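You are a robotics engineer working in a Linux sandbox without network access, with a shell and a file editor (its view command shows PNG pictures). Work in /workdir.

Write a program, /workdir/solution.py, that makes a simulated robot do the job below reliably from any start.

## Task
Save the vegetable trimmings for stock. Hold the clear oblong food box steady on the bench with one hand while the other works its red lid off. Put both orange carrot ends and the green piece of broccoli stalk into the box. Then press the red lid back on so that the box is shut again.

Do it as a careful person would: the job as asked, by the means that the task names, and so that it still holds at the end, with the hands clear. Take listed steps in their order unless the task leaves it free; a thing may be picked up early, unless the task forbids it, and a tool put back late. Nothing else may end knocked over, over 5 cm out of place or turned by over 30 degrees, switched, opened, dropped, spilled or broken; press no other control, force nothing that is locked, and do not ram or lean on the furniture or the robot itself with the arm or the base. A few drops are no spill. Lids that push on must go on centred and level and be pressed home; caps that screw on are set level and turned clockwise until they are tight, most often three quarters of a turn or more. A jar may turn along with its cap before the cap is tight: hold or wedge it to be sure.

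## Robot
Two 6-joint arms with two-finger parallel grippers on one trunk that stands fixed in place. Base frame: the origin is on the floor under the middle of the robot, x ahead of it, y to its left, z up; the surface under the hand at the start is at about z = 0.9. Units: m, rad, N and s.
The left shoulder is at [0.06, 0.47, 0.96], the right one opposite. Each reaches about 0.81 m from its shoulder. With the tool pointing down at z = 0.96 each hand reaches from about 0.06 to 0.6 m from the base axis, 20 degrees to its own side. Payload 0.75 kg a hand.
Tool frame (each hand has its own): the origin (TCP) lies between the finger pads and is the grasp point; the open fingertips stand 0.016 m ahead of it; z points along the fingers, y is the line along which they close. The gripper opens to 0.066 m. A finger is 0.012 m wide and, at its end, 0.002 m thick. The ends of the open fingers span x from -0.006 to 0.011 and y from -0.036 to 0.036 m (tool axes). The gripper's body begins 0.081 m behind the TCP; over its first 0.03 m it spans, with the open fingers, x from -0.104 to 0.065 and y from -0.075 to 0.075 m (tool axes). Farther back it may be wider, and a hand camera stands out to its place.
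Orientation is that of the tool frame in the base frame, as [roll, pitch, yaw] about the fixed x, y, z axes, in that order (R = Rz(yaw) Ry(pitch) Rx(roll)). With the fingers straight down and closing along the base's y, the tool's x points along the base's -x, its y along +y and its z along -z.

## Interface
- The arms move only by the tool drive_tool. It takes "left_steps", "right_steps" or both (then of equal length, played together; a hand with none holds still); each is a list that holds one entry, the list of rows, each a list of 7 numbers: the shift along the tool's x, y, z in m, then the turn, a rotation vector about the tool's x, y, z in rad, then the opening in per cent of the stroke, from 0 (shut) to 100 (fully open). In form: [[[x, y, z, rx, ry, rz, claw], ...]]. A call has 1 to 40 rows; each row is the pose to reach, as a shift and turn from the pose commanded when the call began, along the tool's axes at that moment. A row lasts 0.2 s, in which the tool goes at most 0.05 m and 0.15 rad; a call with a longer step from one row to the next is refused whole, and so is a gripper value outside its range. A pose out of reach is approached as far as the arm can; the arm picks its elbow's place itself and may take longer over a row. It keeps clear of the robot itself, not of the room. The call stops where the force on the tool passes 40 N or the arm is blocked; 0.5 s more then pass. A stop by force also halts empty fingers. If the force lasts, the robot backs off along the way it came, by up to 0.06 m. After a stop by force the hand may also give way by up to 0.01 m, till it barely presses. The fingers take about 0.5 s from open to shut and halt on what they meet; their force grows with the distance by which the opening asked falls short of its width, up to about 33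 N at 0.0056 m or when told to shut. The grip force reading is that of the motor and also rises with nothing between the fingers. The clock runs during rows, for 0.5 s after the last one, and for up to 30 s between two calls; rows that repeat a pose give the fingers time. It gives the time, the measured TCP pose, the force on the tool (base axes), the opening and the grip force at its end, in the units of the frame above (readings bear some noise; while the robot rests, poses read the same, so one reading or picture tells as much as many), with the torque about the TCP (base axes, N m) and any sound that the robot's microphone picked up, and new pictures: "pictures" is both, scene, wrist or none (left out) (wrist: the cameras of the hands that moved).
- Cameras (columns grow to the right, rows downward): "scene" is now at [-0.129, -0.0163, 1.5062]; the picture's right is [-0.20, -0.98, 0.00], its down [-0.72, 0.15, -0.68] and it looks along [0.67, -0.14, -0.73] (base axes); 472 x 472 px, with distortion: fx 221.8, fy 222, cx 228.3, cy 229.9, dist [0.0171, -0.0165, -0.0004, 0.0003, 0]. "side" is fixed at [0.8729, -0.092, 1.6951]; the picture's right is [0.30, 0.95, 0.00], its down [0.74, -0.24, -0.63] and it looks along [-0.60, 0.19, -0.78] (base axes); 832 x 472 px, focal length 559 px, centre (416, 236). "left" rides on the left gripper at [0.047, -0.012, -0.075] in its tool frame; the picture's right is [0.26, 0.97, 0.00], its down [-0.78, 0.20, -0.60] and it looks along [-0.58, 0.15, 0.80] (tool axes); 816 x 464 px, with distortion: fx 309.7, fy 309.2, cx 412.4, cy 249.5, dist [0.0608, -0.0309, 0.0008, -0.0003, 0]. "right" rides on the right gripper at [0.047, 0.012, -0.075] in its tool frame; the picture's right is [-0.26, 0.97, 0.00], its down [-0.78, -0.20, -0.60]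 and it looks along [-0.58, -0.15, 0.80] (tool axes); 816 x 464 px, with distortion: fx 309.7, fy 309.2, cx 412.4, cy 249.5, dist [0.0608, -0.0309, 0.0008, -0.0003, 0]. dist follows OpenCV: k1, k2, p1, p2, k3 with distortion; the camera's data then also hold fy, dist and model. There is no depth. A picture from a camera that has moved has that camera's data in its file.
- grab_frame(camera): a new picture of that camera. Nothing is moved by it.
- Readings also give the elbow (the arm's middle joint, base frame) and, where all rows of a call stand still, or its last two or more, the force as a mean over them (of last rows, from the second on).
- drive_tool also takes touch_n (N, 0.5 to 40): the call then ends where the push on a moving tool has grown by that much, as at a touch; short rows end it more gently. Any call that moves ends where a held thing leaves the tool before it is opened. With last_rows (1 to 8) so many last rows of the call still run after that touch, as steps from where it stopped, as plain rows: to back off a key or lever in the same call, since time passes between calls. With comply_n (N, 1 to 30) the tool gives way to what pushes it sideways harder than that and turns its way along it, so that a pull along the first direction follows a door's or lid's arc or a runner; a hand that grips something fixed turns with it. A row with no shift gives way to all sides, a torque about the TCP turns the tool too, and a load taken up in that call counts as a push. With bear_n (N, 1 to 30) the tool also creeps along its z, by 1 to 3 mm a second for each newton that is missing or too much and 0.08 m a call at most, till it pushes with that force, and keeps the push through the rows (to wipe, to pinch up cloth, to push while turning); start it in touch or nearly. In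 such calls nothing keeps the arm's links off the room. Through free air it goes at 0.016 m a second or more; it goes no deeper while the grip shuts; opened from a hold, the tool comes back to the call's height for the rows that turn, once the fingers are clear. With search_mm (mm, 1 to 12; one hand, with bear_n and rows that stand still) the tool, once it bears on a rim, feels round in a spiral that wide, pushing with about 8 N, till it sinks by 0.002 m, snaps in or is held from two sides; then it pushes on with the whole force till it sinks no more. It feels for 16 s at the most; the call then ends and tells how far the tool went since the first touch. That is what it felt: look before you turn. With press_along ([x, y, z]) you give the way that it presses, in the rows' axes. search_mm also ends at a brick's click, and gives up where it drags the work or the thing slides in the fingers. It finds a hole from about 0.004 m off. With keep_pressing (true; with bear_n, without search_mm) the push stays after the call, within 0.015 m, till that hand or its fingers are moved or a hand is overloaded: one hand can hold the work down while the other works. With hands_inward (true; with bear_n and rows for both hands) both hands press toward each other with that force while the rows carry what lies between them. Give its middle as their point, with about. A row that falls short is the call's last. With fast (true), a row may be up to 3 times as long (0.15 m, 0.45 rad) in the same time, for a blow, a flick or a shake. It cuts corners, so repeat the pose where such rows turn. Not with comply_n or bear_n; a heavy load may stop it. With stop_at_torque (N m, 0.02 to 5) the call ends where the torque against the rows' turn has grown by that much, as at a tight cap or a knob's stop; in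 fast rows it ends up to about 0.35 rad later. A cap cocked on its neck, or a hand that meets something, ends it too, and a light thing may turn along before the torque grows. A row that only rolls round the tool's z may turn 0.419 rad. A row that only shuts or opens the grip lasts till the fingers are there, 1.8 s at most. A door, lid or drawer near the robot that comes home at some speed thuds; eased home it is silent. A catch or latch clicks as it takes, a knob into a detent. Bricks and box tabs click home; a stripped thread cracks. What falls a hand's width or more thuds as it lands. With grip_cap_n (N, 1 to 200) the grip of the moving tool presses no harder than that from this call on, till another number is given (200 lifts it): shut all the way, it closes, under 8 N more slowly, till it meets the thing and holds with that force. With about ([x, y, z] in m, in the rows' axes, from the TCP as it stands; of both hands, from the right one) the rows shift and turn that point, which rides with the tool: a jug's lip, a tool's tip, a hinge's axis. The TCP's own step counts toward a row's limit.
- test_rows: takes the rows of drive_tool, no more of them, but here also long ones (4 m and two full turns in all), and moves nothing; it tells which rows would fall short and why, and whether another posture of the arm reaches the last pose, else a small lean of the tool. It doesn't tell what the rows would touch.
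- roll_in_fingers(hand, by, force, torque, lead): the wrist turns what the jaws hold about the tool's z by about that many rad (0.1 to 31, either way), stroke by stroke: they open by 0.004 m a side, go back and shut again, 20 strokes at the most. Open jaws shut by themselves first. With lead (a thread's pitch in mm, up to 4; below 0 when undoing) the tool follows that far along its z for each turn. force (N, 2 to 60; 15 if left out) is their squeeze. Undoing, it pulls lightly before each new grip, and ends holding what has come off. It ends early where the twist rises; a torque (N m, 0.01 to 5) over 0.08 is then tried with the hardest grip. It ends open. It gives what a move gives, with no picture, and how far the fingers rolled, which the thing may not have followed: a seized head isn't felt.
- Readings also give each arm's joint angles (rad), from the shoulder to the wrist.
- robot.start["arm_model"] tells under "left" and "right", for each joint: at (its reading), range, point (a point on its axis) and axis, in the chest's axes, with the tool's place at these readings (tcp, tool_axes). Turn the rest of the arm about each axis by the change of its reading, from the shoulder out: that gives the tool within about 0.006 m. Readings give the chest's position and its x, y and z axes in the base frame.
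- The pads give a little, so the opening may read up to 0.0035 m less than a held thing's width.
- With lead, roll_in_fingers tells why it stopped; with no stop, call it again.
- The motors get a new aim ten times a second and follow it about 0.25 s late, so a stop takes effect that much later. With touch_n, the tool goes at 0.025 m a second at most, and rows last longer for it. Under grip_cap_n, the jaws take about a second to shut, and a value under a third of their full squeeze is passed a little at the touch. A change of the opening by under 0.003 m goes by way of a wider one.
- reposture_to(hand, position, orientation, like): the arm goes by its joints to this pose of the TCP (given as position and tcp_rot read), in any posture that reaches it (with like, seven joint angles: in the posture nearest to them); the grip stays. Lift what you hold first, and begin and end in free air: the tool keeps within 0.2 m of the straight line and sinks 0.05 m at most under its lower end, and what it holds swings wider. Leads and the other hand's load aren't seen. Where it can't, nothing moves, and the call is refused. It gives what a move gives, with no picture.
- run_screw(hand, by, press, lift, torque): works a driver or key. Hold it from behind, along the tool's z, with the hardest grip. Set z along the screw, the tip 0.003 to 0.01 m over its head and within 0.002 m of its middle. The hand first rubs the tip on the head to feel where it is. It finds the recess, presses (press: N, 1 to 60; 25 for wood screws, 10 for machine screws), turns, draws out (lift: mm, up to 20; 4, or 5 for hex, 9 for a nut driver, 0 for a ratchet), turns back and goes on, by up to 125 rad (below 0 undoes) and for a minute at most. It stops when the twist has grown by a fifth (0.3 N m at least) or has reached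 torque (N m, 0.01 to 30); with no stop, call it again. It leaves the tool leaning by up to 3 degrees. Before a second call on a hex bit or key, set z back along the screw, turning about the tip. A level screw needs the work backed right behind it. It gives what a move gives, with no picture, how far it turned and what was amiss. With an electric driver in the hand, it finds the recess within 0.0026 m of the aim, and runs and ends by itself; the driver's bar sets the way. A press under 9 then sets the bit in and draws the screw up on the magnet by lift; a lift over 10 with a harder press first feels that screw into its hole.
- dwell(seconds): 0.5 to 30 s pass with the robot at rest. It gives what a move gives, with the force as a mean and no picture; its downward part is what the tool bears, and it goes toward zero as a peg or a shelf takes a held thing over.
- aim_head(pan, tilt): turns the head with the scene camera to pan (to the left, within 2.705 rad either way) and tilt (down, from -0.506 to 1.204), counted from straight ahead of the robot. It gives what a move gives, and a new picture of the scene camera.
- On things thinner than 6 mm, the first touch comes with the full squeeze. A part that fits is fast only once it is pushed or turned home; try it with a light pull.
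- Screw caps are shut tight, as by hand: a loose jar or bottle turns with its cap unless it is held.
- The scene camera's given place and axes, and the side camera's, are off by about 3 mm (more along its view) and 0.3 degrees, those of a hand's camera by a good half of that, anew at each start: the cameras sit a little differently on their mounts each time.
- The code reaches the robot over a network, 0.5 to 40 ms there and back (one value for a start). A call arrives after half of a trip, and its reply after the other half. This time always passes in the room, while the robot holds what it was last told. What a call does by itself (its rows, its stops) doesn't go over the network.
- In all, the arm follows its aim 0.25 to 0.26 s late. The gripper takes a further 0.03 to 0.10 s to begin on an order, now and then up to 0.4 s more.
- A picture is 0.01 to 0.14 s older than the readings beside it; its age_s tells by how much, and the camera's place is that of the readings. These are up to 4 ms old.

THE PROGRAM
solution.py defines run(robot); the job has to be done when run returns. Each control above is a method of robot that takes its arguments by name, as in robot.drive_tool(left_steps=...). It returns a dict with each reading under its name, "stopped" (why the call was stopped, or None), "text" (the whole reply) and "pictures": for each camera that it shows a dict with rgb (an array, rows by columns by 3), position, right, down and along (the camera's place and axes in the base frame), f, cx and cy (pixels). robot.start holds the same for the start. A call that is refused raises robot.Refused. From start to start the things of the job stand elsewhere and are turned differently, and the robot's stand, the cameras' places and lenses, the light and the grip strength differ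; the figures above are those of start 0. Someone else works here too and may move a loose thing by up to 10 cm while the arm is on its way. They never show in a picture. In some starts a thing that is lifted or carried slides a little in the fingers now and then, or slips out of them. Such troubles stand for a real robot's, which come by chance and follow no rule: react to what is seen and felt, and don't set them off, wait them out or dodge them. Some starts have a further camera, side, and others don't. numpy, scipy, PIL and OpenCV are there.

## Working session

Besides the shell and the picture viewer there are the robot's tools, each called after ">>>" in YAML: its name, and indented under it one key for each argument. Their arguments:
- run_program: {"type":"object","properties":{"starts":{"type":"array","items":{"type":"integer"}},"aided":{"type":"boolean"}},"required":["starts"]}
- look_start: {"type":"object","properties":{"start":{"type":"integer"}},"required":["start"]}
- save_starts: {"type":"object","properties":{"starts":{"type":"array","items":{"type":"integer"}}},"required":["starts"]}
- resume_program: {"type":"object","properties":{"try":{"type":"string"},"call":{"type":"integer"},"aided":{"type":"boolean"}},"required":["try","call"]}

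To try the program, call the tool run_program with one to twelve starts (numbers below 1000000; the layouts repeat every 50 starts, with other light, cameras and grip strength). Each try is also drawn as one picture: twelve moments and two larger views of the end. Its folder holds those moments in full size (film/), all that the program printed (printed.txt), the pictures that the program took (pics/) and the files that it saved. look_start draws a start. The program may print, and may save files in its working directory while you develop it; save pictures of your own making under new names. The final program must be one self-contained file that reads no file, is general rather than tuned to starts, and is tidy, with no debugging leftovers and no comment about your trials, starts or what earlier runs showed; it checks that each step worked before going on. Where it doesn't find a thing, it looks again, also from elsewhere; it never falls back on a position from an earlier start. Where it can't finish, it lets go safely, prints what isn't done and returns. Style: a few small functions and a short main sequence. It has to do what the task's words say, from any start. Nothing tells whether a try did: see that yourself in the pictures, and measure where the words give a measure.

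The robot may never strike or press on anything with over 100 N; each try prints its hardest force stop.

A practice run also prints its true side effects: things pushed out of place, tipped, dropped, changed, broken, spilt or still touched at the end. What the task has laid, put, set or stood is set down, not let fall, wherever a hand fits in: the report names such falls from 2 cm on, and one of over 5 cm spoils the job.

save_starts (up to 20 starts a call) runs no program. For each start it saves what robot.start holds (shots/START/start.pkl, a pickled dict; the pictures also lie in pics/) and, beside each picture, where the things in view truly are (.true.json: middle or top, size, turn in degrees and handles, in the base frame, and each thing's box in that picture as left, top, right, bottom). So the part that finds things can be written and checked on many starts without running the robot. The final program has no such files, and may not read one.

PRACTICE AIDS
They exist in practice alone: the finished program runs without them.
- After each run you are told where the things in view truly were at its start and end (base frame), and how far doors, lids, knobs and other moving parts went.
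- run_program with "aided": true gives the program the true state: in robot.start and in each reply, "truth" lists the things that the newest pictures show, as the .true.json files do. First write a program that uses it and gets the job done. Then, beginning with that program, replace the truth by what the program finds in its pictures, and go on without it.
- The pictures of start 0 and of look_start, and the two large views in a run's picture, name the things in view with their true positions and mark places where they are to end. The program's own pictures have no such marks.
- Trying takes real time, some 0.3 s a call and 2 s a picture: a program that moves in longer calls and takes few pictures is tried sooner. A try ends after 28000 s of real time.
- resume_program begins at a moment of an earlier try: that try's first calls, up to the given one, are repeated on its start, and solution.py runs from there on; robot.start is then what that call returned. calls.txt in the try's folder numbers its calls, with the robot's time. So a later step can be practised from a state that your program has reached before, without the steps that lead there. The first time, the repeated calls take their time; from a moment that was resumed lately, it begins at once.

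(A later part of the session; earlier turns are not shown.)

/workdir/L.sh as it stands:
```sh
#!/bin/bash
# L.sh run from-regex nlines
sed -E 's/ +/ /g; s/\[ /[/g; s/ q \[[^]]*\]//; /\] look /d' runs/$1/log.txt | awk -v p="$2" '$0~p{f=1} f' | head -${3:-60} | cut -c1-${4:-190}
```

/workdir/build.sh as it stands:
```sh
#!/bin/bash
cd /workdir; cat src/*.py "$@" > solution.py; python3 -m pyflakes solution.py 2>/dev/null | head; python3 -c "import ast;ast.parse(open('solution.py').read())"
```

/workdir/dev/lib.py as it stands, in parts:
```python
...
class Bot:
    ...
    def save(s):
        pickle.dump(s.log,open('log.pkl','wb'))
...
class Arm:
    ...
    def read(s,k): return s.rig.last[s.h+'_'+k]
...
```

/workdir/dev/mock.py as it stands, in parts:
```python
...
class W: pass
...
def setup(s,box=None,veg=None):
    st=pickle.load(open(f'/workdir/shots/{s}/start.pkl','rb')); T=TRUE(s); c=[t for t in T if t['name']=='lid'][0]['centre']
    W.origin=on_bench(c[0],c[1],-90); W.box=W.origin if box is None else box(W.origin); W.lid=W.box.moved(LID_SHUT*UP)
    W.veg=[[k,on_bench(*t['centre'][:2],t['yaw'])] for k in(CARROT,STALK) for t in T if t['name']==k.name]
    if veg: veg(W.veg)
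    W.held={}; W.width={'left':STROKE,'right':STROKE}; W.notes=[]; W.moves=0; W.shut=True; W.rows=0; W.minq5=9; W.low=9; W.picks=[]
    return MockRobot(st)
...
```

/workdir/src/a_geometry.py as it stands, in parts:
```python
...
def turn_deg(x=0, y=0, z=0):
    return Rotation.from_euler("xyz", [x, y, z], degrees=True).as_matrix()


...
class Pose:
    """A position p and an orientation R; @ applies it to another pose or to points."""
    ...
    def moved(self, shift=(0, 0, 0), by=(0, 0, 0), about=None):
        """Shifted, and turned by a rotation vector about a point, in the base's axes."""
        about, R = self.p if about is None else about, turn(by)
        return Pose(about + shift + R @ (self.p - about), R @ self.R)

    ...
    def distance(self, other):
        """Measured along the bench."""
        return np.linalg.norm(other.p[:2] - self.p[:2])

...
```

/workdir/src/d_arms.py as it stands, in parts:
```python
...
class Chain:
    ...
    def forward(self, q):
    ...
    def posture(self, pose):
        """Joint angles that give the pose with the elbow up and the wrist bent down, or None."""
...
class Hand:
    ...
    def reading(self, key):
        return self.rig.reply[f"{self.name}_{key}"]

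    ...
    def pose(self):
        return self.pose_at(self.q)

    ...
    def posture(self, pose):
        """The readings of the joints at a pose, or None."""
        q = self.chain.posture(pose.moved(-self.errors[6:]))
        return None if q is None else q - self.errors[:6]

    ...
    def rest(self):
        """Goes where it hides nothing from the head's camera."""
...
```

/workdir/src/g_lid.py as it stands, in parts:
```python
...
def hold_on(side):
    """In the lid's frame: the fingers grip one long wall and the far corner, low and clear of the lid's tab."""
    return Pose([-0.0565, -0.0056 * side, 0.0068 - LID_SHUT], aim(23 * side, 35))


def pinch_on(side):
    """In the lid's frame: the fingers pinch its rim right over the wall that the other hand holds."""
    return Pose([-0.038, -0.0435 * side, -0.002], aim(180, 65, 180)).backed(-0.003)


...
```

View /workdir/v/a.png

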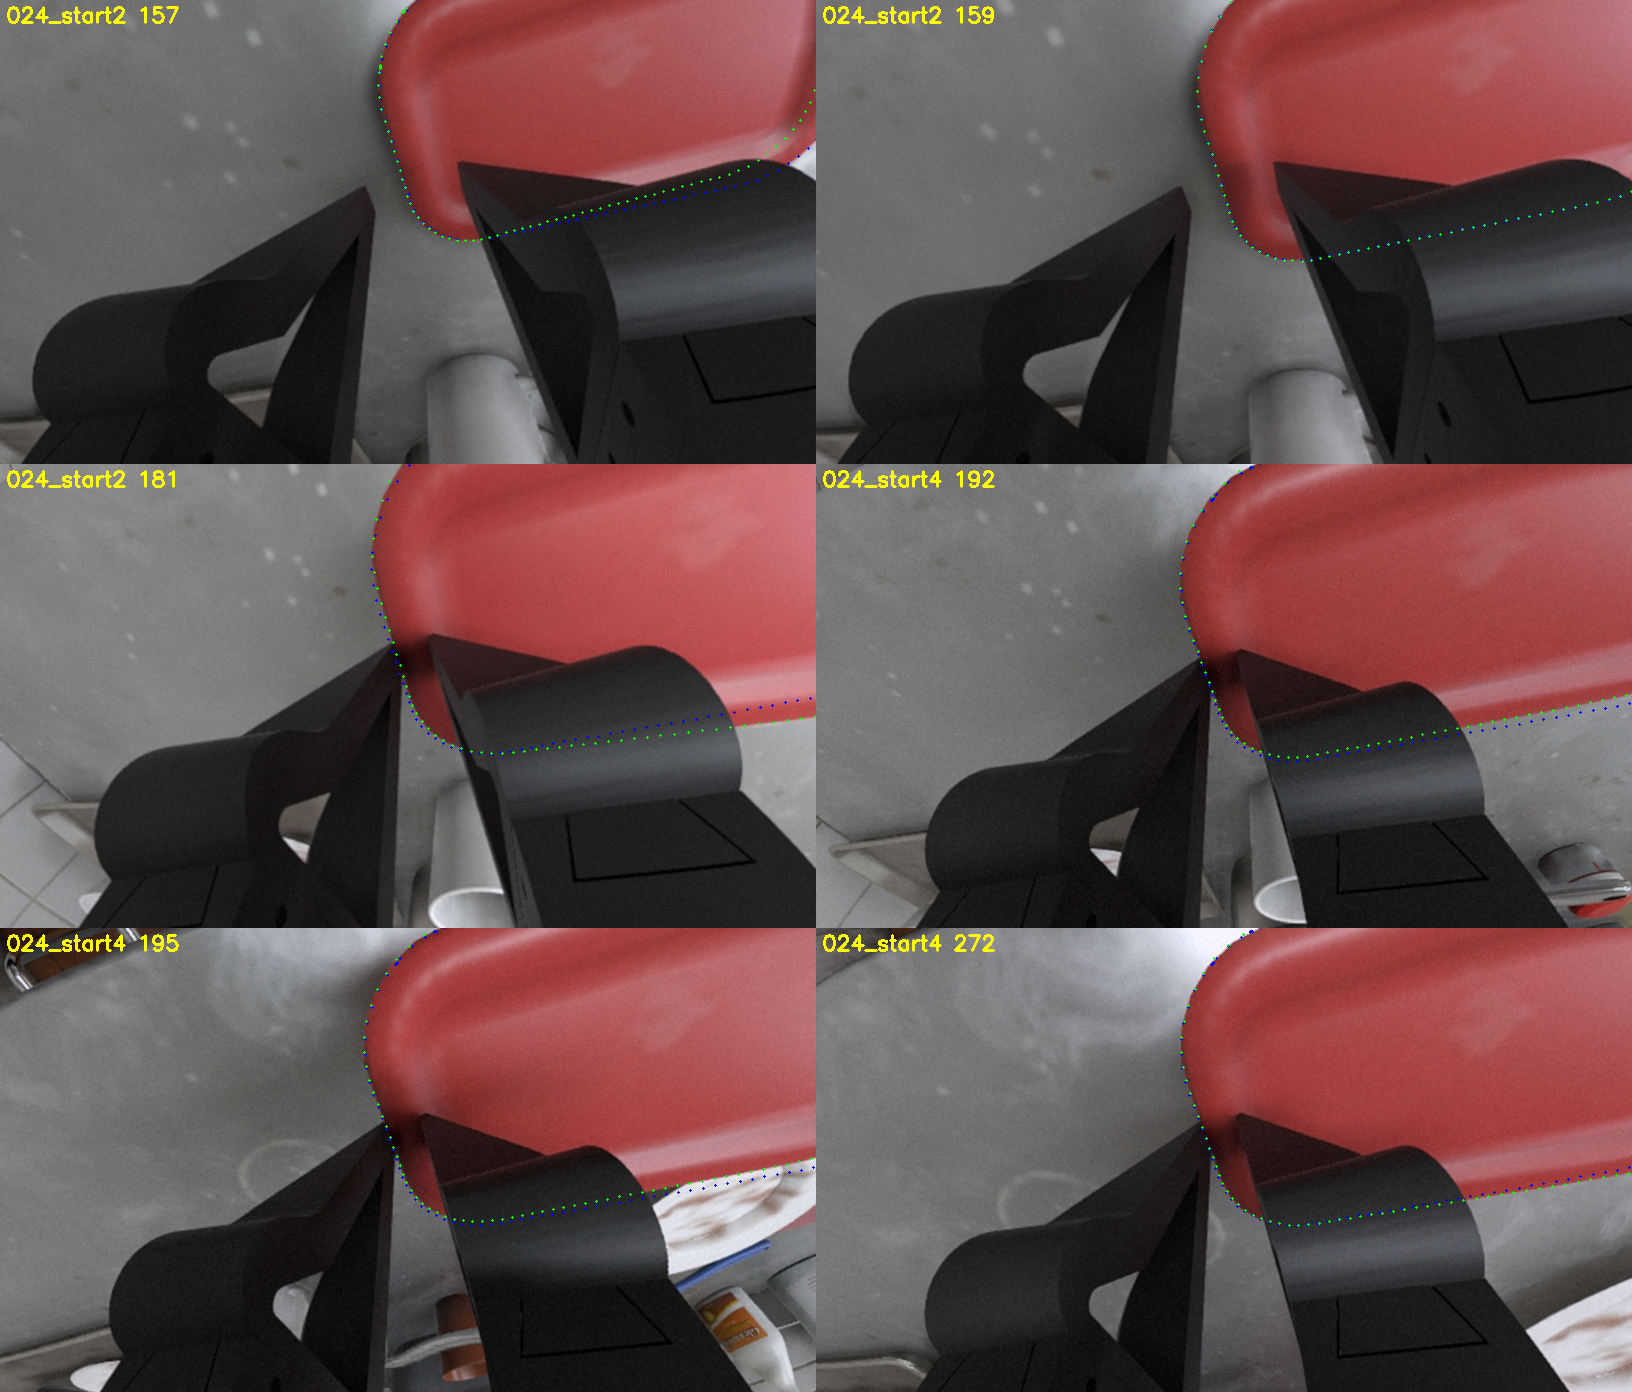

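```bash
cd /workdir && grep -n "go right\|\*\*" runs/024_start12/log.txt | sed -E 's/ +/ /g' | cut -c1-150 | head -50; ./L.sh 024_start21 "> shut_box" 200 | grep -v "fit_lid\|spot_lid\|jaws left" | head -90
```

```text
41: [28] go right [408. 9. 930.] off [1.6 0.8 3.6] [ 0.5 -0.2 0. ] q [ 0.67 -0.35 1.49 -1.92] w 0.0401
44: [30] go right [417. 8. 903.] off [-0.8 0.6 0.3] [ 0.1 -0.2 0.2] q [ 0.73 -0.36 1.42 -1.89] w 0.0401
47: [33] ** stopped in row 2 (right hand): the force on the tool passed its limit at 40 N (the readings are from after the stop); the commanded pose i
50: [34] go right [416. 9. 904.] off [ 1.3 1.4 13.3] [ 1.8 -1. 0. ] q [ 0.74 -0.36 1.4 -1.89] w 0.0202
52: [36] go right [401. 12. 962.] off [ 0.8 -0.8 1. ] [ 0.1 -0.5 0.1] q [ 0.64 -0.36 1.53 -1.9 ] w 0.0293
58: [41] go right [ 444. -139. 1015.] off [-8.5 8.4 0.7] [-0.8 -0.7 0.1] q [ 0.9 -0.1 1.66 0.75] w 0.066
67: [46] go right [409. 12. 930.] off [-0.5 0.1 -2.1] [-0.3 0.3 0. ] q [ 0.62 -0.35 1.52 -1.92] w 0.0401
70: [48] go right [419. 10. 903.] off [0.6 1.9 1.1] [0.3 0. 0.3] q [ 0.66 -0.35 1.45 -1.9 ] w 0.0401
72: [50] ** stopped in row 3 (right hand): the force on the tool passed its limit at 40 N (the readings are from after the stop); the commanded pose i
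75: [51] go right [420. 12. 904.] off [-1.2 -0.3 -1. ] [-0.1 0. 0.1] q [ 0.68 -0.35 1.44 -1.89] w 0.0202
77: [53] go right [403. 14. 951.] off [ 0.3 -1.7 -12.7] [-1.2 0.7 -0.1] q [ 0.52 -0.36 1.61 -1.92] w 0.029
78: [54] ** stopped in row 3 (right hand): the force on the tool passed its limit at 40 N (the readings are from after the stop); the commanded pose i
82: [56] go right [388. 15. 989.] off [ 0.9 -2. -18.4] [-1.6 0.6 -0.2] q [ 0.56 -0.37 1.62 -1.89] w 0.0382
83: [57] ** stopped in row 3 (right hand): the force on the tool passed its limit at 40 N (the readings are from after the stop); the commanded pose i
87: [59] ** stopped in row 3 (right hand): the force on the tool passed its limit at 40 N (the readings are from after the stop); the commanded pose i
92: [60] ** stopped in row 2 (right hand): the force on the tool passed its limit at 40 N (the readings are from after the stop); the commanded pose i
96: [62] go right [ 368. 12. 1026.] off [ 0.6 0.5 -15.6] [-1.6 0.8 0.2] q [ 0.61 -0.39 1.63 -1.86] w 0.0562
97: [63] ** stopped in row 2 (right hand): the force on the tool passed its limit at 40 N (the readings are from after the stop); the commanded pose i
114: [73] go right [409. 13. 930.] off [-0.6 -1. -0.7] [ 0.1 0.2 -0.3] q [ 0.63 -0.35 1.51 -1.9 ] w 0.0401
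117: [75] go right [418. 12. 903.] off [0.1 0.8 1. ] [-0.2 0.1 0.5] q [ 0.64 -0.35 1.47 -1.9 ] w 0.0401
119: [77] ** stopped in row 3 (right hand): the force on the tool passed its limit at 40 N (the readings are from after the stop); the commanded pose 
122: [78] go right [418. 13. 904.] off [-2.4 -1.2 -0.8] [ 0.1 0.3 -0.1] q [ 0.68 -0.35 1.45 -1.88] w 0.0202
124: [80] go right [400. 15. 951.] off [ 1.4 -2.6 -6.6] [-0.3 0.4 -0.7] q [ 0.54 -0.36 1.6 -1.89] w 0.0293
125: [81] ** stopped in row 3 (right hand): the force on the tool passed its limit at 40 N (the readings are from after the stop); the commanded pose 
129: [83] ** stopped in row 3 (right hand): the force on the tool passed its limit at 40 N (the readings are from after the stop); the commanded pose 
133: [85] ** stopped in row 3 (right hand): the force on the tool passed its limit at 40 N (the readings are from after the stop); the commanded pose 
138: [86] go right [ 394. 3. 1005.] off [ 0.9 -1.7 -14.6] [-1.1 0.7 -0.4] q [ 0.58 -0.37 1.63 -1.87] w 0.0473
148: [94] go right [406. 13. 928.] off [-0.9 0.6 0.4] [ 0.2 -0.2 -0.3] q [ 0.67 -0.36 1.49 -1.9 ] w 0.0401
151: [96] go right [415. 12. 903.] off [-2. -0.5 1. ] [-0.5 0.4 0.6] q [ 0.68 -0.35 1.45 -1.89] w 0.0396
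153: [98] ** stopped in row 3 (right hand): the force on the tool passed its limit at 40 N (the readings are from after the stop); the commanded pose 
156: [99] go right [414. 13. 905.] off [ 0.4 1. -1. ] [ 0.6 -0.2 -0.2] q [ 0.69 -0.35 1.43 -1.88] w 0.0202
158: [101] go right [400. 17. 951.] off [ 0.8 0.5 -11.8] [-0.2 0.4 -0.2] q [ 0.58 -0.35 1.56 -1.89] w 0.0293
159: [102] ** stopped in row 3 (right hand): the force on the tool passed its limit at 40 N (the readings are from after the stop); the commanded pose
163: [104] ** stopped in row 3 (right hand): the force on the tool passed its limit at 40 N (the readings are from after the stop); the commanded pose
167: [106] ** stopped in row 3 (right hand): the force on the tool passed its limit at 40 N (the readings are from after the stop); the commanded pose
172: [107] go right [ 391. 12. 1005.] off [ 2. -0.8 -8.6] [-0.6 0.2 -0.6] q [ 0.68 -0.37 1.52 -1.84] w 0.0473
182: [115] go right [407. 15. 932.] off [-1.4 0.4 1.8] [ 0.4 -0.1 -0.1] q [ 0.61 -0.35 1.53 -1.91] w 0.0401
185: [117] go right [416. 14. 903.] off [0.7 0.6 0.8] [ 0.2 -0.2 0.5] q [ 0.65 -0.36 1.45 -1.89] w 0.0398
187: [119] ** stopped in row 4 (right hand): the force on the tool passed its limit at 40 N (the readings are from after the stop); the commanded pose
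190: [120] go right [417. 16. 904.] off [-0.1 1. -0.7] [-0. 0. -0.4] q [ 0.62 -0.36 1.47 -1.88] w 0.0202
192: [122] go right [401. 20. 951.] off [ -0.3 0.2 -13.1] [-1.2 0.6 -0.3] q [ 0.62 -0.37 1.51 -1.86] w 0.029
193: [123] go right [ 401. 20. 1005.] off [ 0.2 0.7 -14.1] [-1.1 0.8 -0.4] q [ 0.57 -0.38 1.55 -1.86] w 0.029
> shut_box 
 > take_loose_lid_off 
 > seat_lid 
 = fit_box [300.8 -136.7 899.7] y-89.0 t0.5 
 > pinch_lid right, [79. 0. -5.] y-90.0 t0.0, 0.03
 [145] go right [321. -452. 963.] off [0.4 -0.9 -1.7] [-0. -0. 0.1] w 0.0301
 [147] go right [321. -452. 941.] off [0.2 -0.3 0.7] [-0.2 0.3 -0.1] w 0.0301
 [149] go right [321. -451. 923.] off [-0.3 -0.3 0.9] [0.1 -0.1 -0.1] w 0.0301
 [150] jaws right 0 {'force': 5, 'rows': 8} -> 0.0198 3.6
 [151] jaws right 0 {} -> 0.0109 27.2
 [153] TRUE foo [306 -134 930] y-89 t0 | car [305 -97 912] y24 t0 | bro [311 -134 913] y-179 t0 | car [298 -170 912] y-25 t0 | lid [323 -369 1000] y-88 t0
 = grip_on_lid [79.2 0.2 -4. ] y-90.3 t0.3 
 [156] TRUE foo [306 -134 930] y-89 t0 | car [305 -97 912] y24 t0 | bro [311 -134 913] y-179 t0 | car [298 -170 912] y-25 t0 | lid [296 -143 1007] y-89 t13
 = grip_on_lid [79.1 0.1 -3.7] y-90.4 t0.5 
 [158] go right [292. -226. 978.] off [1.3 -0.8 0.7] [-0.1 -0.1 -0.1] w 0.0109
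 [159] go right [292. -213. 978.] off [1.2 -0.5 -0. ] [-0. 0. -0.2] w 0.0109
 [160] go right [292. -208. 978.] off [1.4 -0.4 -0.1] [0.1 -0.1 0. ] w 0.0109
 [161] go right [307. -208. 978.] off [-1. -0.4 -0.3] [-0.1 0.3 0.2] w 0.0109
 [162] go right [312. -208. 967.] off [0.6 0.3 0.4] [0.1 -0.2 0.4] w 0.0109
 [163] go right [312. -208. 959.] off [1.9 1.2 5.8] [0.6 -0.4 0.2] w 0.0109
 [164] TRUE foo [316 -124 930] y-89 t0 | car [315 -87 912] y24 t0 | bro [321 -124 913] y-180 t0 | car [308 -160 912] y-25 t0 | lid [317 -124 960] y-89 t1
 !! TROUBLE the lid is not where it should be
> let_go 
 [168] go right [322. -451. 924.] off [0.4 0.8 0.3] [-0. 0.1 0.1] w 0.0109
 [169] jaws right 0.0199 {} -> 0.0198 0.0
 [170] go right [322. -450. 974.] off [0.7 -0.6 -1.2] [-0. -0.1 -0.1] w 0.0198
> shut_box 
 > take_loose_lid_off 
 [174] TRUE foo [317 -123 930] y-89 t0 | car [316 -87 912] y24 t0 | bro [322 -124 913] y-179 t0 | car [309 -160 912] y-25 t0 | lid [323 -368 918] y-88 t0
 > seat_lid 
 = fit_box [310.5 -125.8 900.8] y-89.1 t0.0 
 > pinch_lid right, [79. 0. -5.] y-90.0 t0.0, 0.03
 [182] go right [322. -451. 962.] off [-0.1 1.8 0.1] [0.1 0.3 0.2] w 0.0301
 [184] go right [322. -451. 940.] off [-0.5 -0.1 0.4] [0.1 0.1 0.1] w 0.0301
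 [186] go right [322. -451. 922.] off [0.5 0.1 1.1] [0.2 -0.2 -0.1] w 0.0298
 [187] jaws right 0 {'force': 5, 'rows': 8} -> 0.0211 4.4
 [188] jaws right 0 {} -> 0.0109 27.3
 [190] TRUE foo [317 -123 930] y-89 t0 | car [316 -87 912] y24 t0 | bro [322 -124 913] y-179 t0 | car [309 -160 912] y-25 t0 | lid [323 -367 999] y-87 t0
 = grip_on_lid [79.2 0.4 -3.8] y-90.4 t0.3 
 [191] ** stopped in row 8 (right hand): the held thing left the tool; the commanded pose is now the measured one []
 !! TROUBLE the right hand was stopped: stopped in row 8 (right hand): the held thing left the tool; the commanded pose is now the measured one
> let_go 
 [192] jaws right 0.009 {} -> 0.008 0.1
> shut_box 
 > take_loose_lid_off 
 [195] TRUE foo [317 -123 930] y-89 t0 | car [316 -86 912] y24 t0 | bro [322 -124 913] y-180 t0 | car [309 -160 912] y-25 t0 | lid [311 -229 949] y-96 t22
 [198] go right [306. -213. 1050.] off [-8.5 4. -0.7] [-0.8 -0.6 0.3] w 0.0659
 = free_spot [313.6 -455.8 927. ] y-89.1 t0.0 
 > pinch_lid right, [79. 0. -5.] y-90.0 t0.0, 0.05
 [205] go right [300. -322. 961.] off [0.2 0.2 -0.5] [0.1 0. -0.4] w 0.0301
 [207] go right [300. -313. 941.] off [-0.9 -0.5 -0.3] [-0. -0.1 0. ] w 0.0301
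 [209] go right [300. -307. 925.] off [0.5 0.1 0.8] [0.2 -0.3 0.3] w 0.0301
 [210] jaws right 0 {'force': 5, 'rows': 8} -> 0.0214 4.1
 [211] jaws right 0 {} -> 0.0109 27.0
 > park_lid right, [313.6 -455.8 927. ] y-89.1 t0.0, [79. 0. -5.] y-90.0 t0.0
 [212] go right [301. -304. 931.] off [1.1 -0.5 -0.2] [-0.2 -0.2 -0.1] w 0.0109
 [213] go right [302. -304. 945.] off [0.3 -0.2 -0.3] [0. -0.1 0.2] w 0.0109
 [214] go right [302. -305. 965.] off [0.2 -0.1 0.2] [-0.1 -0.1 0.2] w 0.0109
 [215] TRUE foo [317 -122 930] y-89 t0 | car [316 -85 912] y24 t0 | bro [322 -122 913] y-180 t0 | car [309 -158 912] y-26 t0 | lid [312 -226 989] y-95 t22
 = grip_on_lid [79.4 0.7 -4.5] y-89.6 t0.5 
 [219] TRUE foo [317 -122 930] y-89 t0 | car [316 -85 912] y24 t0 | bro [322 -122 913] y-180 t0 | car [309 -158 912] y-26 t0 | lid [318 -451 939] y-89 t1
 = grip_on_lid [79.4 0.6 -4.1] y-90.0 t0.7 
 [220] go right [315. -535. 922.] off [0.4 0.5 1.7] [-0.1 -0.1 0.1] w 0.0109
 [221] jaws right 0.0199 {} -> 0.0198 0.1
 [222] go right [316. -534. 974.] off [-0.8 0.3 -1.7] [-0.1 -0.3 0. ] w 0.0198
 > seat_lid 
 [225] TRUE foo [317 -122 930] y-89 t0 | car [316 -85 912] y24 t0 | bro [322 -122 913] y-180 t0 | car [309 -158 912] y-26 t0 | lid [319 -451 918] y-89 t0
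 = fit_box [310.5 -123.6 901.1] y-88.3 t0.2 
 > pinch_lid right, [79. 0. -5.] y-90.0 t0.0, 0.03
 [229] go right [315. -535. 962.] off [0.2 1.3 -0.5] [-0.3 0.2 0.5] w 0.0298
 [231] go right [315. -534. 940.] off [0. -0. 0.2] [0.3 -0.3 -0.2] w 0.0298
 [233] go right [315. -534. 923.] off [0.2 0.8 1. ] [0. 0. 0.1] w 0.0298
 [234] jaws right 0 {'force': 5, 'rows': 8} -> 0.0214 4.7
 [235] jaws right 0 {} -> 0.0109 27.2
 [237] TRUE foo [317 -122 930] y-89 t0 | car [316 -85 912] y24 t0 | bro [322 -122 913] y-180 t0 | car [309 -158 912] y-26 t0 | lid [319 -452 990] y-89 t5
 = grip_on_lid [79. 0.1 -1.1] y-90.6 t4.7 
 [239] TRUE foo [317 -122 930] y-89 t0 | car [316 -85 912] y24 t0 | bro [322 -122 913] y-180 t0 | car [309 -158 912] y-26 t0 | lid [300 -131 1005] y-89 t12
 = grip_on_lid [78.9 0.3 -0.4] y-90.4 t5.0 
 [241] go right [302. -213. 982.] off [0.3 0.7 1. ] [0.1 -0.1 0.1] w 0.0109
 [242] ** stopped in row 5 (right hand): the held thing left the tool; the commanded pose is now the measured one []
 !! TROUBLE the right hand was stopped: stopped in row 5 (right hand): the held thing left the tool; the commanded pose is now the measured one
> let_go 
 [243] jaws right 0.009 {} -> 0.008 0.0
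 [244] go right [295. -213. 1030.] off [3.8 2.3 -2.9] [-0.3 0.3 -0.4] w 0.008
> shut_box 
 > take_loose_lid_off 
 [247] TRUE foo [318 -114 930] y-90 t0 | car [317 -78 912] y23 t0 | bro [323 -116 913] y179 t0 | car [309 -152 912] y-26 t0 | lid [308 -113 965] y-91 t10
 = free_spot [316.6 -348.5 927. ] y-88.3 t0.0 
 > pinch_lid right, [79. 0. -5.] y-90.0 t0.0, 0.05
 [254] go right [296. -196. 1009.] off [1.3 2. 1.3] [-0.2 0.1 -0.2] w 0.0301
```

View /workdir/runs/024_start12/film.png

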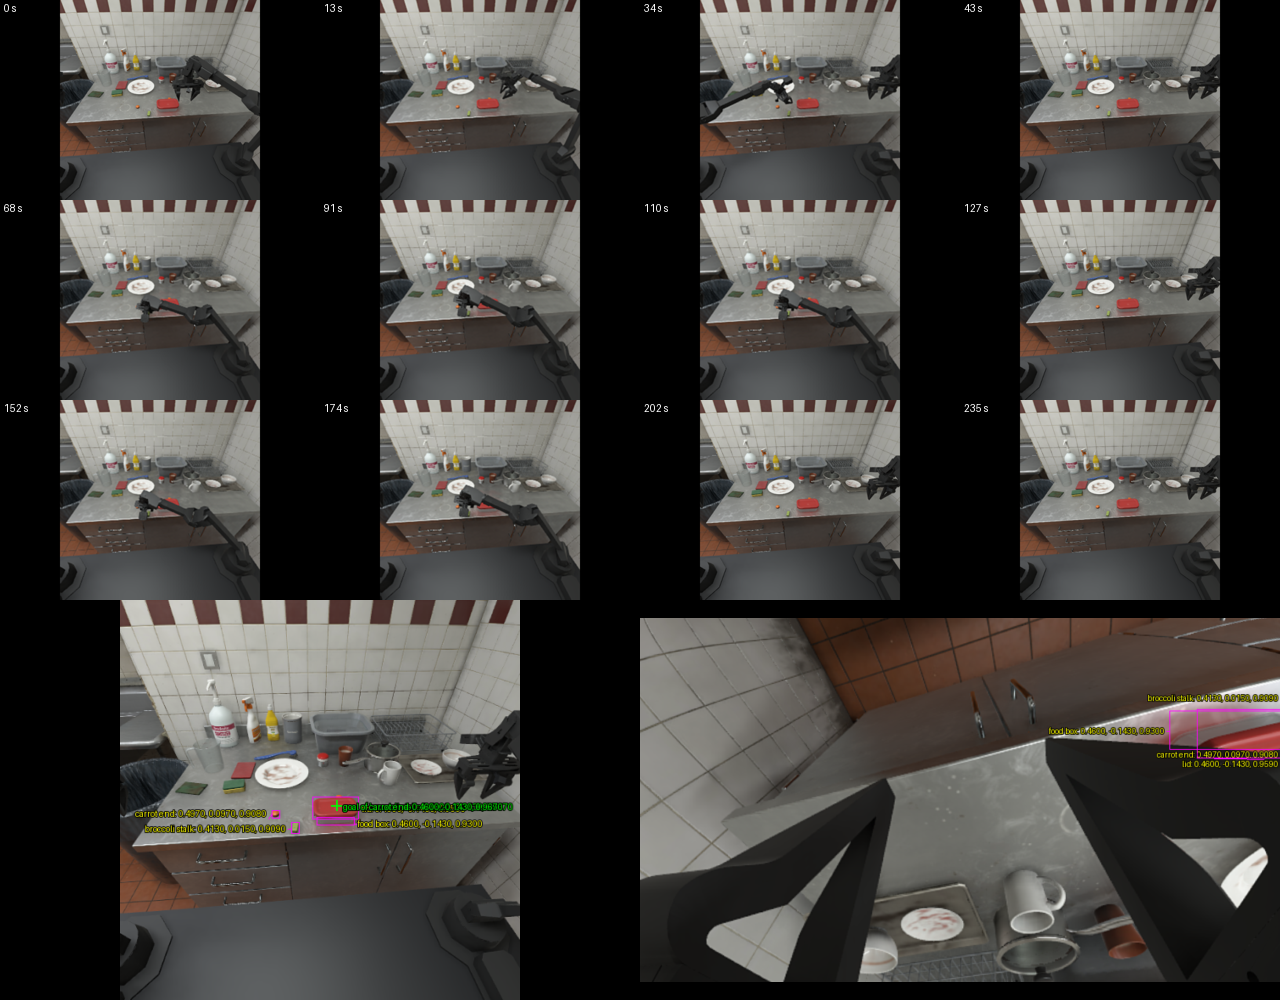

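```bash
cd /workdir
cat > dev/e21.py <<'E'

def run(robot):
    rig=Rig(robot); hand=rig.right; rig.left.rest(); out=[]
    u=np.array([np.cos(0.6),np.sin(0.6),0]); hand.chain.low[ELBOW]=0.3
    def at(r): return Pose(hand.shoulder.p*[1,1,0]+u*r+1.04*UP,aim(34,72))
    rs=np.arange(0.4,0.7,0.002); es=np.array([(-1 if hand.posture(at(r)) is None else hand.posture(at(r))[2]) for r in rs])
    def tryto(P,step):
        for k in range(4):
            try: hand.go(P,step=step if k==0 else 0.004); return k
            except Trouble: pass
        return 9
    for e in (1.3,1.05,0.9,0.78,0.66):
        P=at(rs[np.abs(es-e).argmin()]); tryto(P,0.02)
        for name,d in (('dn',-0.05*UP),('in',-0.05*u),('upin',0.04*UP-0.04*u)):
            line=''
            for step in (0.008,0.015,0.03):
                for Q in (P.moved(d),P):
                    q0=hand.q; k=tryto(Q,step); F=np.array(hand.reading('ft_force')); M=np.array(hand.reading('moment'))
                    line+=' %s%4.0f'%('*'*k or ' ',np.linalg.norm(F)); J=hand.chain.forward(hand.q)[1]
                    out.append(np.r_[hand.q,hand.q-q0,F,M,k,step,J.T@np.r_[F,M+np.cross(-hand.pose.R@TIP,F)]])
                line+=' |'
            print('e%.2f r%.3f %4s'%(e,hand.shoulder.distance(P),name),line)
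    np.save('f.npy',out)
E
./build.sh dev/e21.py
```

```text
(no output)
```

>>> run_program:
  starts: [12,2,5]
  aided: true

```text
start 12: the program ran to its end; ended at 138 s after 95 calls; force stops 0; side effects: none; picture: runs/025_start12/film.png
truly, at the start (base frame, m): food box middle [0.46, -0.143, 0.93], turned -90.0 degrees; carrot end middle [0.575, -0.183, 0.908], turned 50.0 degrees; broccoli stalk middle [0.414, 0.006, 0.909], turned 170.0 degrees; carrot end middle [0.497, 0.097, 0.908], turned -72.0 degrees; lid middle [0.46, -0.143, 0.959], turned -90.0 degrees
truly, at the end (base frame, m): food box middle [0.46, -0.143, 0.93], turned -90.0 degrees; carrot end middle [0.575, -0.183, 0.908], turned 50.0 degrees; broccoli stalk middle [0.414, 0.006, 0.909], turned 170.0 degrees; carrot end middle [0.497, 0.097, 0.908], turned -72.0 degrees; lid middle [0.46, -0.143, 0.959], turned -90.0 degrees; coffee mug middle [0.68, -0.433, 0.947], turned 110.0 degrees; dial middle [0.87, -0.143, 0.948], turned to 0.0 degrees (shut 0.0, open 355.0); kitchen timer middle [0.87, -0.143, 0.917], turned -90.0 degrees; dirty plate middle [0.775, 0.077, 0.912], turned -90.0 degrees; plastic tumbler middle [0.865, -0.263, 0.946], turned -90.0 degrees; saucepan middle [0.797, -0.378, 0.949], turned 115.0 degrees; saucepan lid middle [0.832, -0.453, 1.015], turned 115.0 degrees
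truly, parts that move: dial turns from 0 (shut) to 355 (open) degrees: 0 at the start, 0 to 0 on the way, 0 at the end
e1.30 r0.492   dn      9    10 |     8    20 |     8    11 |
e1.30 r0.492   in     20    22 |    21    22 |    20    22 |
e1.30 r0.492 upin     22    21 |    22    21 |    21    21 |
e1.05 r0.534   dn     12    15 |    13    24 |     7    26 |
e1.05 r0.534   in     24    26 |    23    26 |    23    26 |
e1.05 r0.534 upin     25    24 |    25    23 |    24    25 |
e0.90 r0.554   dn     29    28 |    14    29 |     4    29 |
e0.90 r0.554   in     26    30 |    26    28 |    25    29 |
e0.90 r0.554 upin     28    28 |    28    29 |    26    27 |
e0.78 r0.568   dn     31    32 |    13    32 |    31    34 |
e0.78 r0.568   in     28    33 |    27    31 |    26    32 |
e0.78 r0.568 upin     29    31 |    29    30 |    28    30 |
e0.66 r0.578   dn     35    34 |    32    34 |    35    34 |
e0.66 r0.578   in     29    35 |    18    35 |    28    12 |
e0.66 r0.578 upin     32    32 |    32    15 |    29    33 |

start 2: the program ran to its end; ended at 141 s after 95 calls; force stops 0; side effects: none; picture: runs/025_start2/film.png
truly, at the start (base frame, m): food box middle [0.31, -0.251, 0.93], turned -90.0 degrees; carrot end middle [0.444, -0.256, 0.908], turned 0.0 degrees; broccoli stalk middle [0.266, -0.058, 0.909], turned -110.0 degrees; carrot end middle [0.507, -0.222, 0.908], turned -153.0 degrees; lid middle [0.31, -0.251, 0.959], turned -90.0 degrees; coffee mug middle [0.53, -0.541, 0.947], turned 110.0 degrees; worn scouring pad middle [0.55, 0.4, 0.905]; saucepan lid middle [0.682, -0.562, 1.015], turned 115.0 degrees; saucepan middle [0.647, -0.487, 0.949], turned 115.0 degrees; sponge middle [0.535, 0.189, 0.916]
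truly, at the end (base frame, m): food box middle [0.31, -0.251, 0.93], turned -90.0 degrees; carrot end middle [0.444, -0.256, 0.908], turned 0.0 degrees; broccoli stalk middle [0.266, -0.058, 0.909], turned -110.0 degrees; carrot end middle [0.507, -0.222, 0.908], turned -153.0 degrees; dirty plate middle [0.625, -0.031, 0.912], turned -90.0 degrees; dial middle [0.72, -0.251, 0.948], turned to 0.0 degrees (shut 0.0, open 355.0); kitchen timer middle [0.72, -0.251, 0.917], turned -90.0 degrees; lid middle [0.31, -0.251, 0.959], turned -90.0 degrees; plastic tumbler middle [0.715, -0.371, 0.946], turned -90.0 degrees; dish brush middle [0.81, 0.009, 0.92], turned -86.0 degrees; worn scouring pad middle [0.55, 0.4, 0.905]; sponge middle [0.535, 0.189, 0.916]; scouring pad middle [0.69, 0.174, 0.905], turned -3.0 degrees; coffee mug middle [0.53, -0.541, 0.947], turned 110.0 degrees; saucepan middle [0.647, -0.487, 0.949], turned 115.0 degrees; saucepan lid middle [0.682, -0.562, 1.015], turned 115.0 degrees
truly, parts that move: dial turns from 0 (shut) to 355 (open) degrees: 0 at the start, 0 to 0 on the way, 0 at the end
e1.30 r0.492   dn      6     8 |     7    18 |     6     9 |
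e1.30 r0.492   in     18    19 |    18    19 |    18    19 |
e1.30 r0.492 upin     18    17 |    17    18 |    17    18 |
e1.05 r0.534   dn      8    22 |     6    23 |     4    22 |
e1.05 r0.534   in     20    13 |    21    22 |    20    22 |
e1.05 r0.534 upin     21    21 |    22    20 |    20    21 |
e0.90 r0.554   dn     25    26 |    12    25 |     8    20 |
e0.90 r0.554   in     22    25 |    21    25 |    22    25 |
e0.90 r0.554 upin     25    23 |    23    24 |    23    24 |
e0.78 r0.568   dn     28    29 |    28    29 |    26    27 |
e0.78 r0.568   in     23    27 |    24    27 |    22    28 |
e0.78 r0.568 upin     26    27 |    25    26 |    24    25 |
e0.66 r0.578   dn     29    30 |    29    30 |    28    30 |
e0.66 r0.578   in     25    29 |    26    29 |    24    28 |
e0.66 r0.578 upin     29    30 |    28    31 |    27    30 |

start 5: the program ran to its end; ended at 137 s after 95 calls; force stops 0; side effects: none; picture: runs/025_start5/film.png
truly, at the start (base frame, m): food box middle [0.31, -0.183, 0.93], turned -90.0 degrees; carrot end middle [0.476, -0.167, 0.908], turned -33.0 degrees; broccoli stalk middle [0.399, 0.079, 0.909], turned -65.0 degrees; carrot end middle [0.376, -0.052, 0.908], turned 65.0 degrees; lid middle [0.31, -0.183, 0.959], turned -90.0 degrees; worn scouring pad middle [0.55, 0.45, 0.905]; sponge middle [0.535, 0.257, 0.916]; coffee mug middle [0.53, -0.473, 0.947], turned 110.0 degrees
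truly, at the end (base frame, m): food box middle [0.31, -0.183, 0.93], turned -90.0 degrees; carrot end middle [0.476, -0.167, 0.908], turned -33.0 degrees; broccoli stalk middle [0.399, 0.079, 0.909], turned -65.0 degrees; carrot end middle [0.376, -0.052, 0.908], turned 65.0 degrees; dial middle [0.72, -0.183, 0.948], turned to 0.0 degrees (shut 0.0, open 355.0); kitchen timer middle [0.72, -0.183, 0.917], turned -90.0 degrees; lid middle [0.31, -0.183, 0.959], turned -90.0 degrees; dirty plate middle [0.625, 0.037, 0.912], turned -90.0 degrees; plastic tumbler middle [0.715, -0.303, 0.946], turned -90.0 degrees; coffee mug middle [0.53, -0.473, 0.947], turned 110.0 degrees; dish brush middle [0.81, 0.077, 0.92], turned -86.0 degrees; worn scouring pad middle [0.55, 0.45, 0.905]; saucepan middle [0.647, -0.418, 0.949], turned 115.0 degrees; saucepan lid middle [0.682, -0.493, 1.015], turned 115.0 degrees; sponge middle [0.535, 0.257, 0.916]; scouring pad middle [0.69, 0.242, 0.905], turned -3.0 degrees
truly, parts that move: dial turns from 0 (shut) to 355 (open) degrees: 0 at the start, 0 to 0 on the way, 0 at the end
e1.30 r0.492   dn      8    14 |     7    16 |     6     8 |
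e1.30 r0.492   in     17    19 |    18    18 |    16    19 |
e1.30 r0.492 upin     18    17 |    18    16 |    17    16 |
e1.05 r0.534   dn     16    20 |     7    22 |    23    16 |
e1.05 r0.534   in     20    21 |    21    22 |    20    21 |
e1.05 r0.534 upin     21    20 |    21    20 |    20    20 |
e0.90 r0.554   dn     24    25 |    24    24 |    11    25 |
e0.90 r0.554   in     22    25 |    22    24 |    22    24 |
e0.90 r0.554 upin     24    22 |    24    22 |    22    21 |
e0.78 r0.568   dn     27    27 |    11    27 |    27    19 |
e0.78 r0.568   in     23    27 |    23    26 |    23    27 |
e0.78 r0.568 upin     25    25 |    24    25 |    25    24 |
e0.66 r0.578   dn     29    28 |    29    30 |    29    29 |
e0.66 r0.578   in     24    29 |    23    28 |    24    28 |
e0.66 r0.578 upin     28    26 |    15    25 |    27    26 |
```

```bash
cd /workdir && cat > t28.py <<'E'
exec(open('/workdir/dev/mock.py').read().split("if __name__")[0])
seen=set()
def old_hooked(box,x,y,z,e,r):
    H=np.array([-0.083,-0.047,-0.017]); R=turn_deg(x=r,y=-e)
    return box@Pose(H+(LID_SHUT+0.01)*UP+np.array([x,y,z])/1000-R@H,R)
for s in range(35):
    rig=Rig(setup(s)); key=tuple(W.box.p.round(2))
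    if key in seen: continue
    seen.add(key); lid=W.lid
    def e(h,P):
        q=h.posture(P); return '  -  ' if q is None else '%.2f/%.2f'%(q[2],q[4])
    print(s,W.box.p[:2],'hold',e(rig.left,lid@hold_on(1)),e(rig.left,lid@hold_on(-1)),'pinch',e(rig.right,lid@pinch_on(1)),e(rig.right,lid@pinch_on(-1)),e(rig.right,(lid@pinch_on(-1)).moved(0.04*UP)),
      'hook',e(rig.right,old_hooked(W.box,-7,-7,20,7,11)@pinch_on(1)),e(rig.right,old_hooked(W.box,8,10,-10,0,0)@pinch_on(1)),'look',e(rig.right,W.box@BOX_LOOKOUT),'L',*[e(rig.left,lid@l) for l in LID_LOOKOUTS['left']])
E
python3 t28.py
```

```text
0 [ 0.36  -0.142] hold 1.61/0.11 1.07/1.06 pinch 1.79/0.95 1.50/1.08 1.40/1.20 hook 1.70/1.02 1.78/0.97 look 1.35/1.53 L 1.17/1.22 1.51/0.80 1.00/1.34
1 [ 0.31 -0.2 ] hold 1.45/0.13 0.97/0.98 pinch 2.07/0.92 1.83/1.01 1.74/1.13 hook 1.98/0.99 2.07/0.93 look 1.69/1.45 L 1.07/1.20 1.36/0.84 0.94/1.26
2 [ 0.31  -0.251] hold 1.15/0.27 0.40/1.11 pinch 2.19/0.96 1.94/1.04 1.84/1.16 hook 2.11/1.00 2.18/0.98 look 1.82/1.43 L 0.70/1.33 1.08/0.94 0.45/1.41
3 [ 0.31  -0.129] hold 1.78/0.03 1.36/0.96 pinch 1.88/0.90 1.64/1.01 1.54/1.13 hook 1.76/1.01 1.88/0.91 look 1.44/1.51 L 1.40/1.13 1.66/0.76 1.29/1.22
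4 [ 0.36  -0.124] hold 1.69/0.12 1.17/1.06 pinch 1.73/0.96 1.44/1.09 1.34/1.21 hook 1.64/1.03 1.73/0.97 look 1.27/1.55 L 1.25/1.21 1.58/0.78 1.09/1.33
5 [ 0.31  -0.183] hold 1.54/0.09 1.08/0.96 pinch 2.03/0.91 1.79/1.01 1.70/1.13 hook 1.93/0.99 2.03/0.92 look 1.63/1.46 L 1.16/1.18 1.44/0.81 1.04/1.24
6 [ 0.36  -0.187] hold 1.40/0.16 0.76/1.10 pinch 1.91/0.96 1.63/1.08 1.53/1.19 hook 1.84/1.00 1.90/0.98 look 1.51/1.48 L 0.94/1.28 1.31/0.85 0.70/1.40
7 [ 0.36  -0.174] hold 1.47/0.14 0.87/1.08 pinch 1.88/0.96 1.59/1.08 1.50/1.19 hook 1.80/1.00 1.87/0.97 look 1.46/1.50 L 1.02/1.26 1.38/0.83 0.81/1.37
8 [ 0.36 -0.15] hold 1.58/0.12 1.03/1.07 pinch 1.81/0.95 1.53/1.08 1.43/1.20 hook 1.73/1.02 1.81/0.97 look 1.38/1.52 L 1.14/1.23 1.48/0.80 0.96/1.34
9 [ 0.31  -0.191] hold 1.50/0.11 1.03/0.97 pinch 2.05/0.91 1.81/1.01 1.72/1.13 hook 1.96/0.99 2.05/0.92 look 1.66/1.45 L 1.12/1.19 1.40/0.83 1.00/1.25
10 [ 0.324 -0.15 ] hold 1.66/0.05 1.20/0.98 pinch 1.91/0.91 1.66/1.02 1.56/1.14 hook 1.80/1.00 1.90/0.92 look 1.49/1.49 L 1.27/1.17 1.56/0.78 1.14/1.25
11 [ 0.36  -0.215] hold 1.25/0.22 0.39/1.19 pinch 1.98/0.98 1.69/1.08 1.60/1.20 hook 1.92/1.00 1.97/0.99 look 1.59/1.46 L 0.74/1.35 1.17/0.90   -  
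12 [ 0.46  -0.143] hold 1.29/0.32   -   pinch 1.45/1.11 1.01/1.31 0.87/1.43 hook 1.42/1.11 1.44/1.12 look 0.90/1.69 L 0.54/1.51 1.20/0.92   -  
13 [ 0.31  -0.256] hold 1.12/0.29   -   pinch 2.20/0.97 1.95/1.04 1.85/1.17 hook 2.12/1.00 2.19/0.99 look 1.83/1.43 L 0.65/1.35 1.04/0.96   -  
14 [ 0.31  -0.084] hold 1.96/0.11 1.55/0.97 pinch 1.72/0.91 1.48/1.03 1.38/1.15 hook 1.59/1.05 1.73/0.92 look 1.25/1.57 L 1.56/1.12 1.82/0.73 1.46/1.22
15 [ 0.41  -0.176] hold 1.31/0.24   -   pinch 1.73/1.02 1.39/1.17 1.29/1.28 hook 1.68/1.04 1.72/1.04 look 1.29/1.54 L 0.72/1.40 1.23/0.89   -  
16 [ 0.31 -0.09] hold 1.93/0.10 1.52/0.97 pinch 1.75/0.91 1.51/1.03 1.41/1.14 hook 1.62/1.04 1.75/0.91 look 1.28/1.56 L 1.53/1.12 1.80/0.73 1.43/1.22
20 [ 0.31  -0.117] hold 1.83/0.05 1.42/0.96 pinch 1.84/0.90 1.60/1.01 1.50/1.13 hook 1.72/1.02 1.84/0.91 look 1.39/1.52 L 1.44/1.13 1.71/0.75 1.34/1.22
25 [ 0.31  -0.138] hold 1.74/0.02 1.32/0.95 pinch 1.90/0.90 1.67/1.01 1.57/1.12 hook 1.79/1.00 1.90/0.91 look 1.48/1.50 L 1.36/1.14 1.63/0.76 1.26/1.22
26 [ 0.31  -0.169] hold 1.60/0.06 1.16/0.96 pinch 1.99/0.90 1.75/1.00 1.66/1.12 hook 1.89/0.99 1.99/0.91 look 1.59/1.47 L 1.23/1.16 1.50/0.80 1.12/1.23
34 [ 0.36  -0.195] hold 1.36/0.18 0.69/1.11 pinch 1.93/0.97 1.65/1.08 1.55/1.20 hook 1.86/1.00 1.92/0.98 look 1.53/1.48 L 0.89/1.30 1.28/0.87 0.63/1.42
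```

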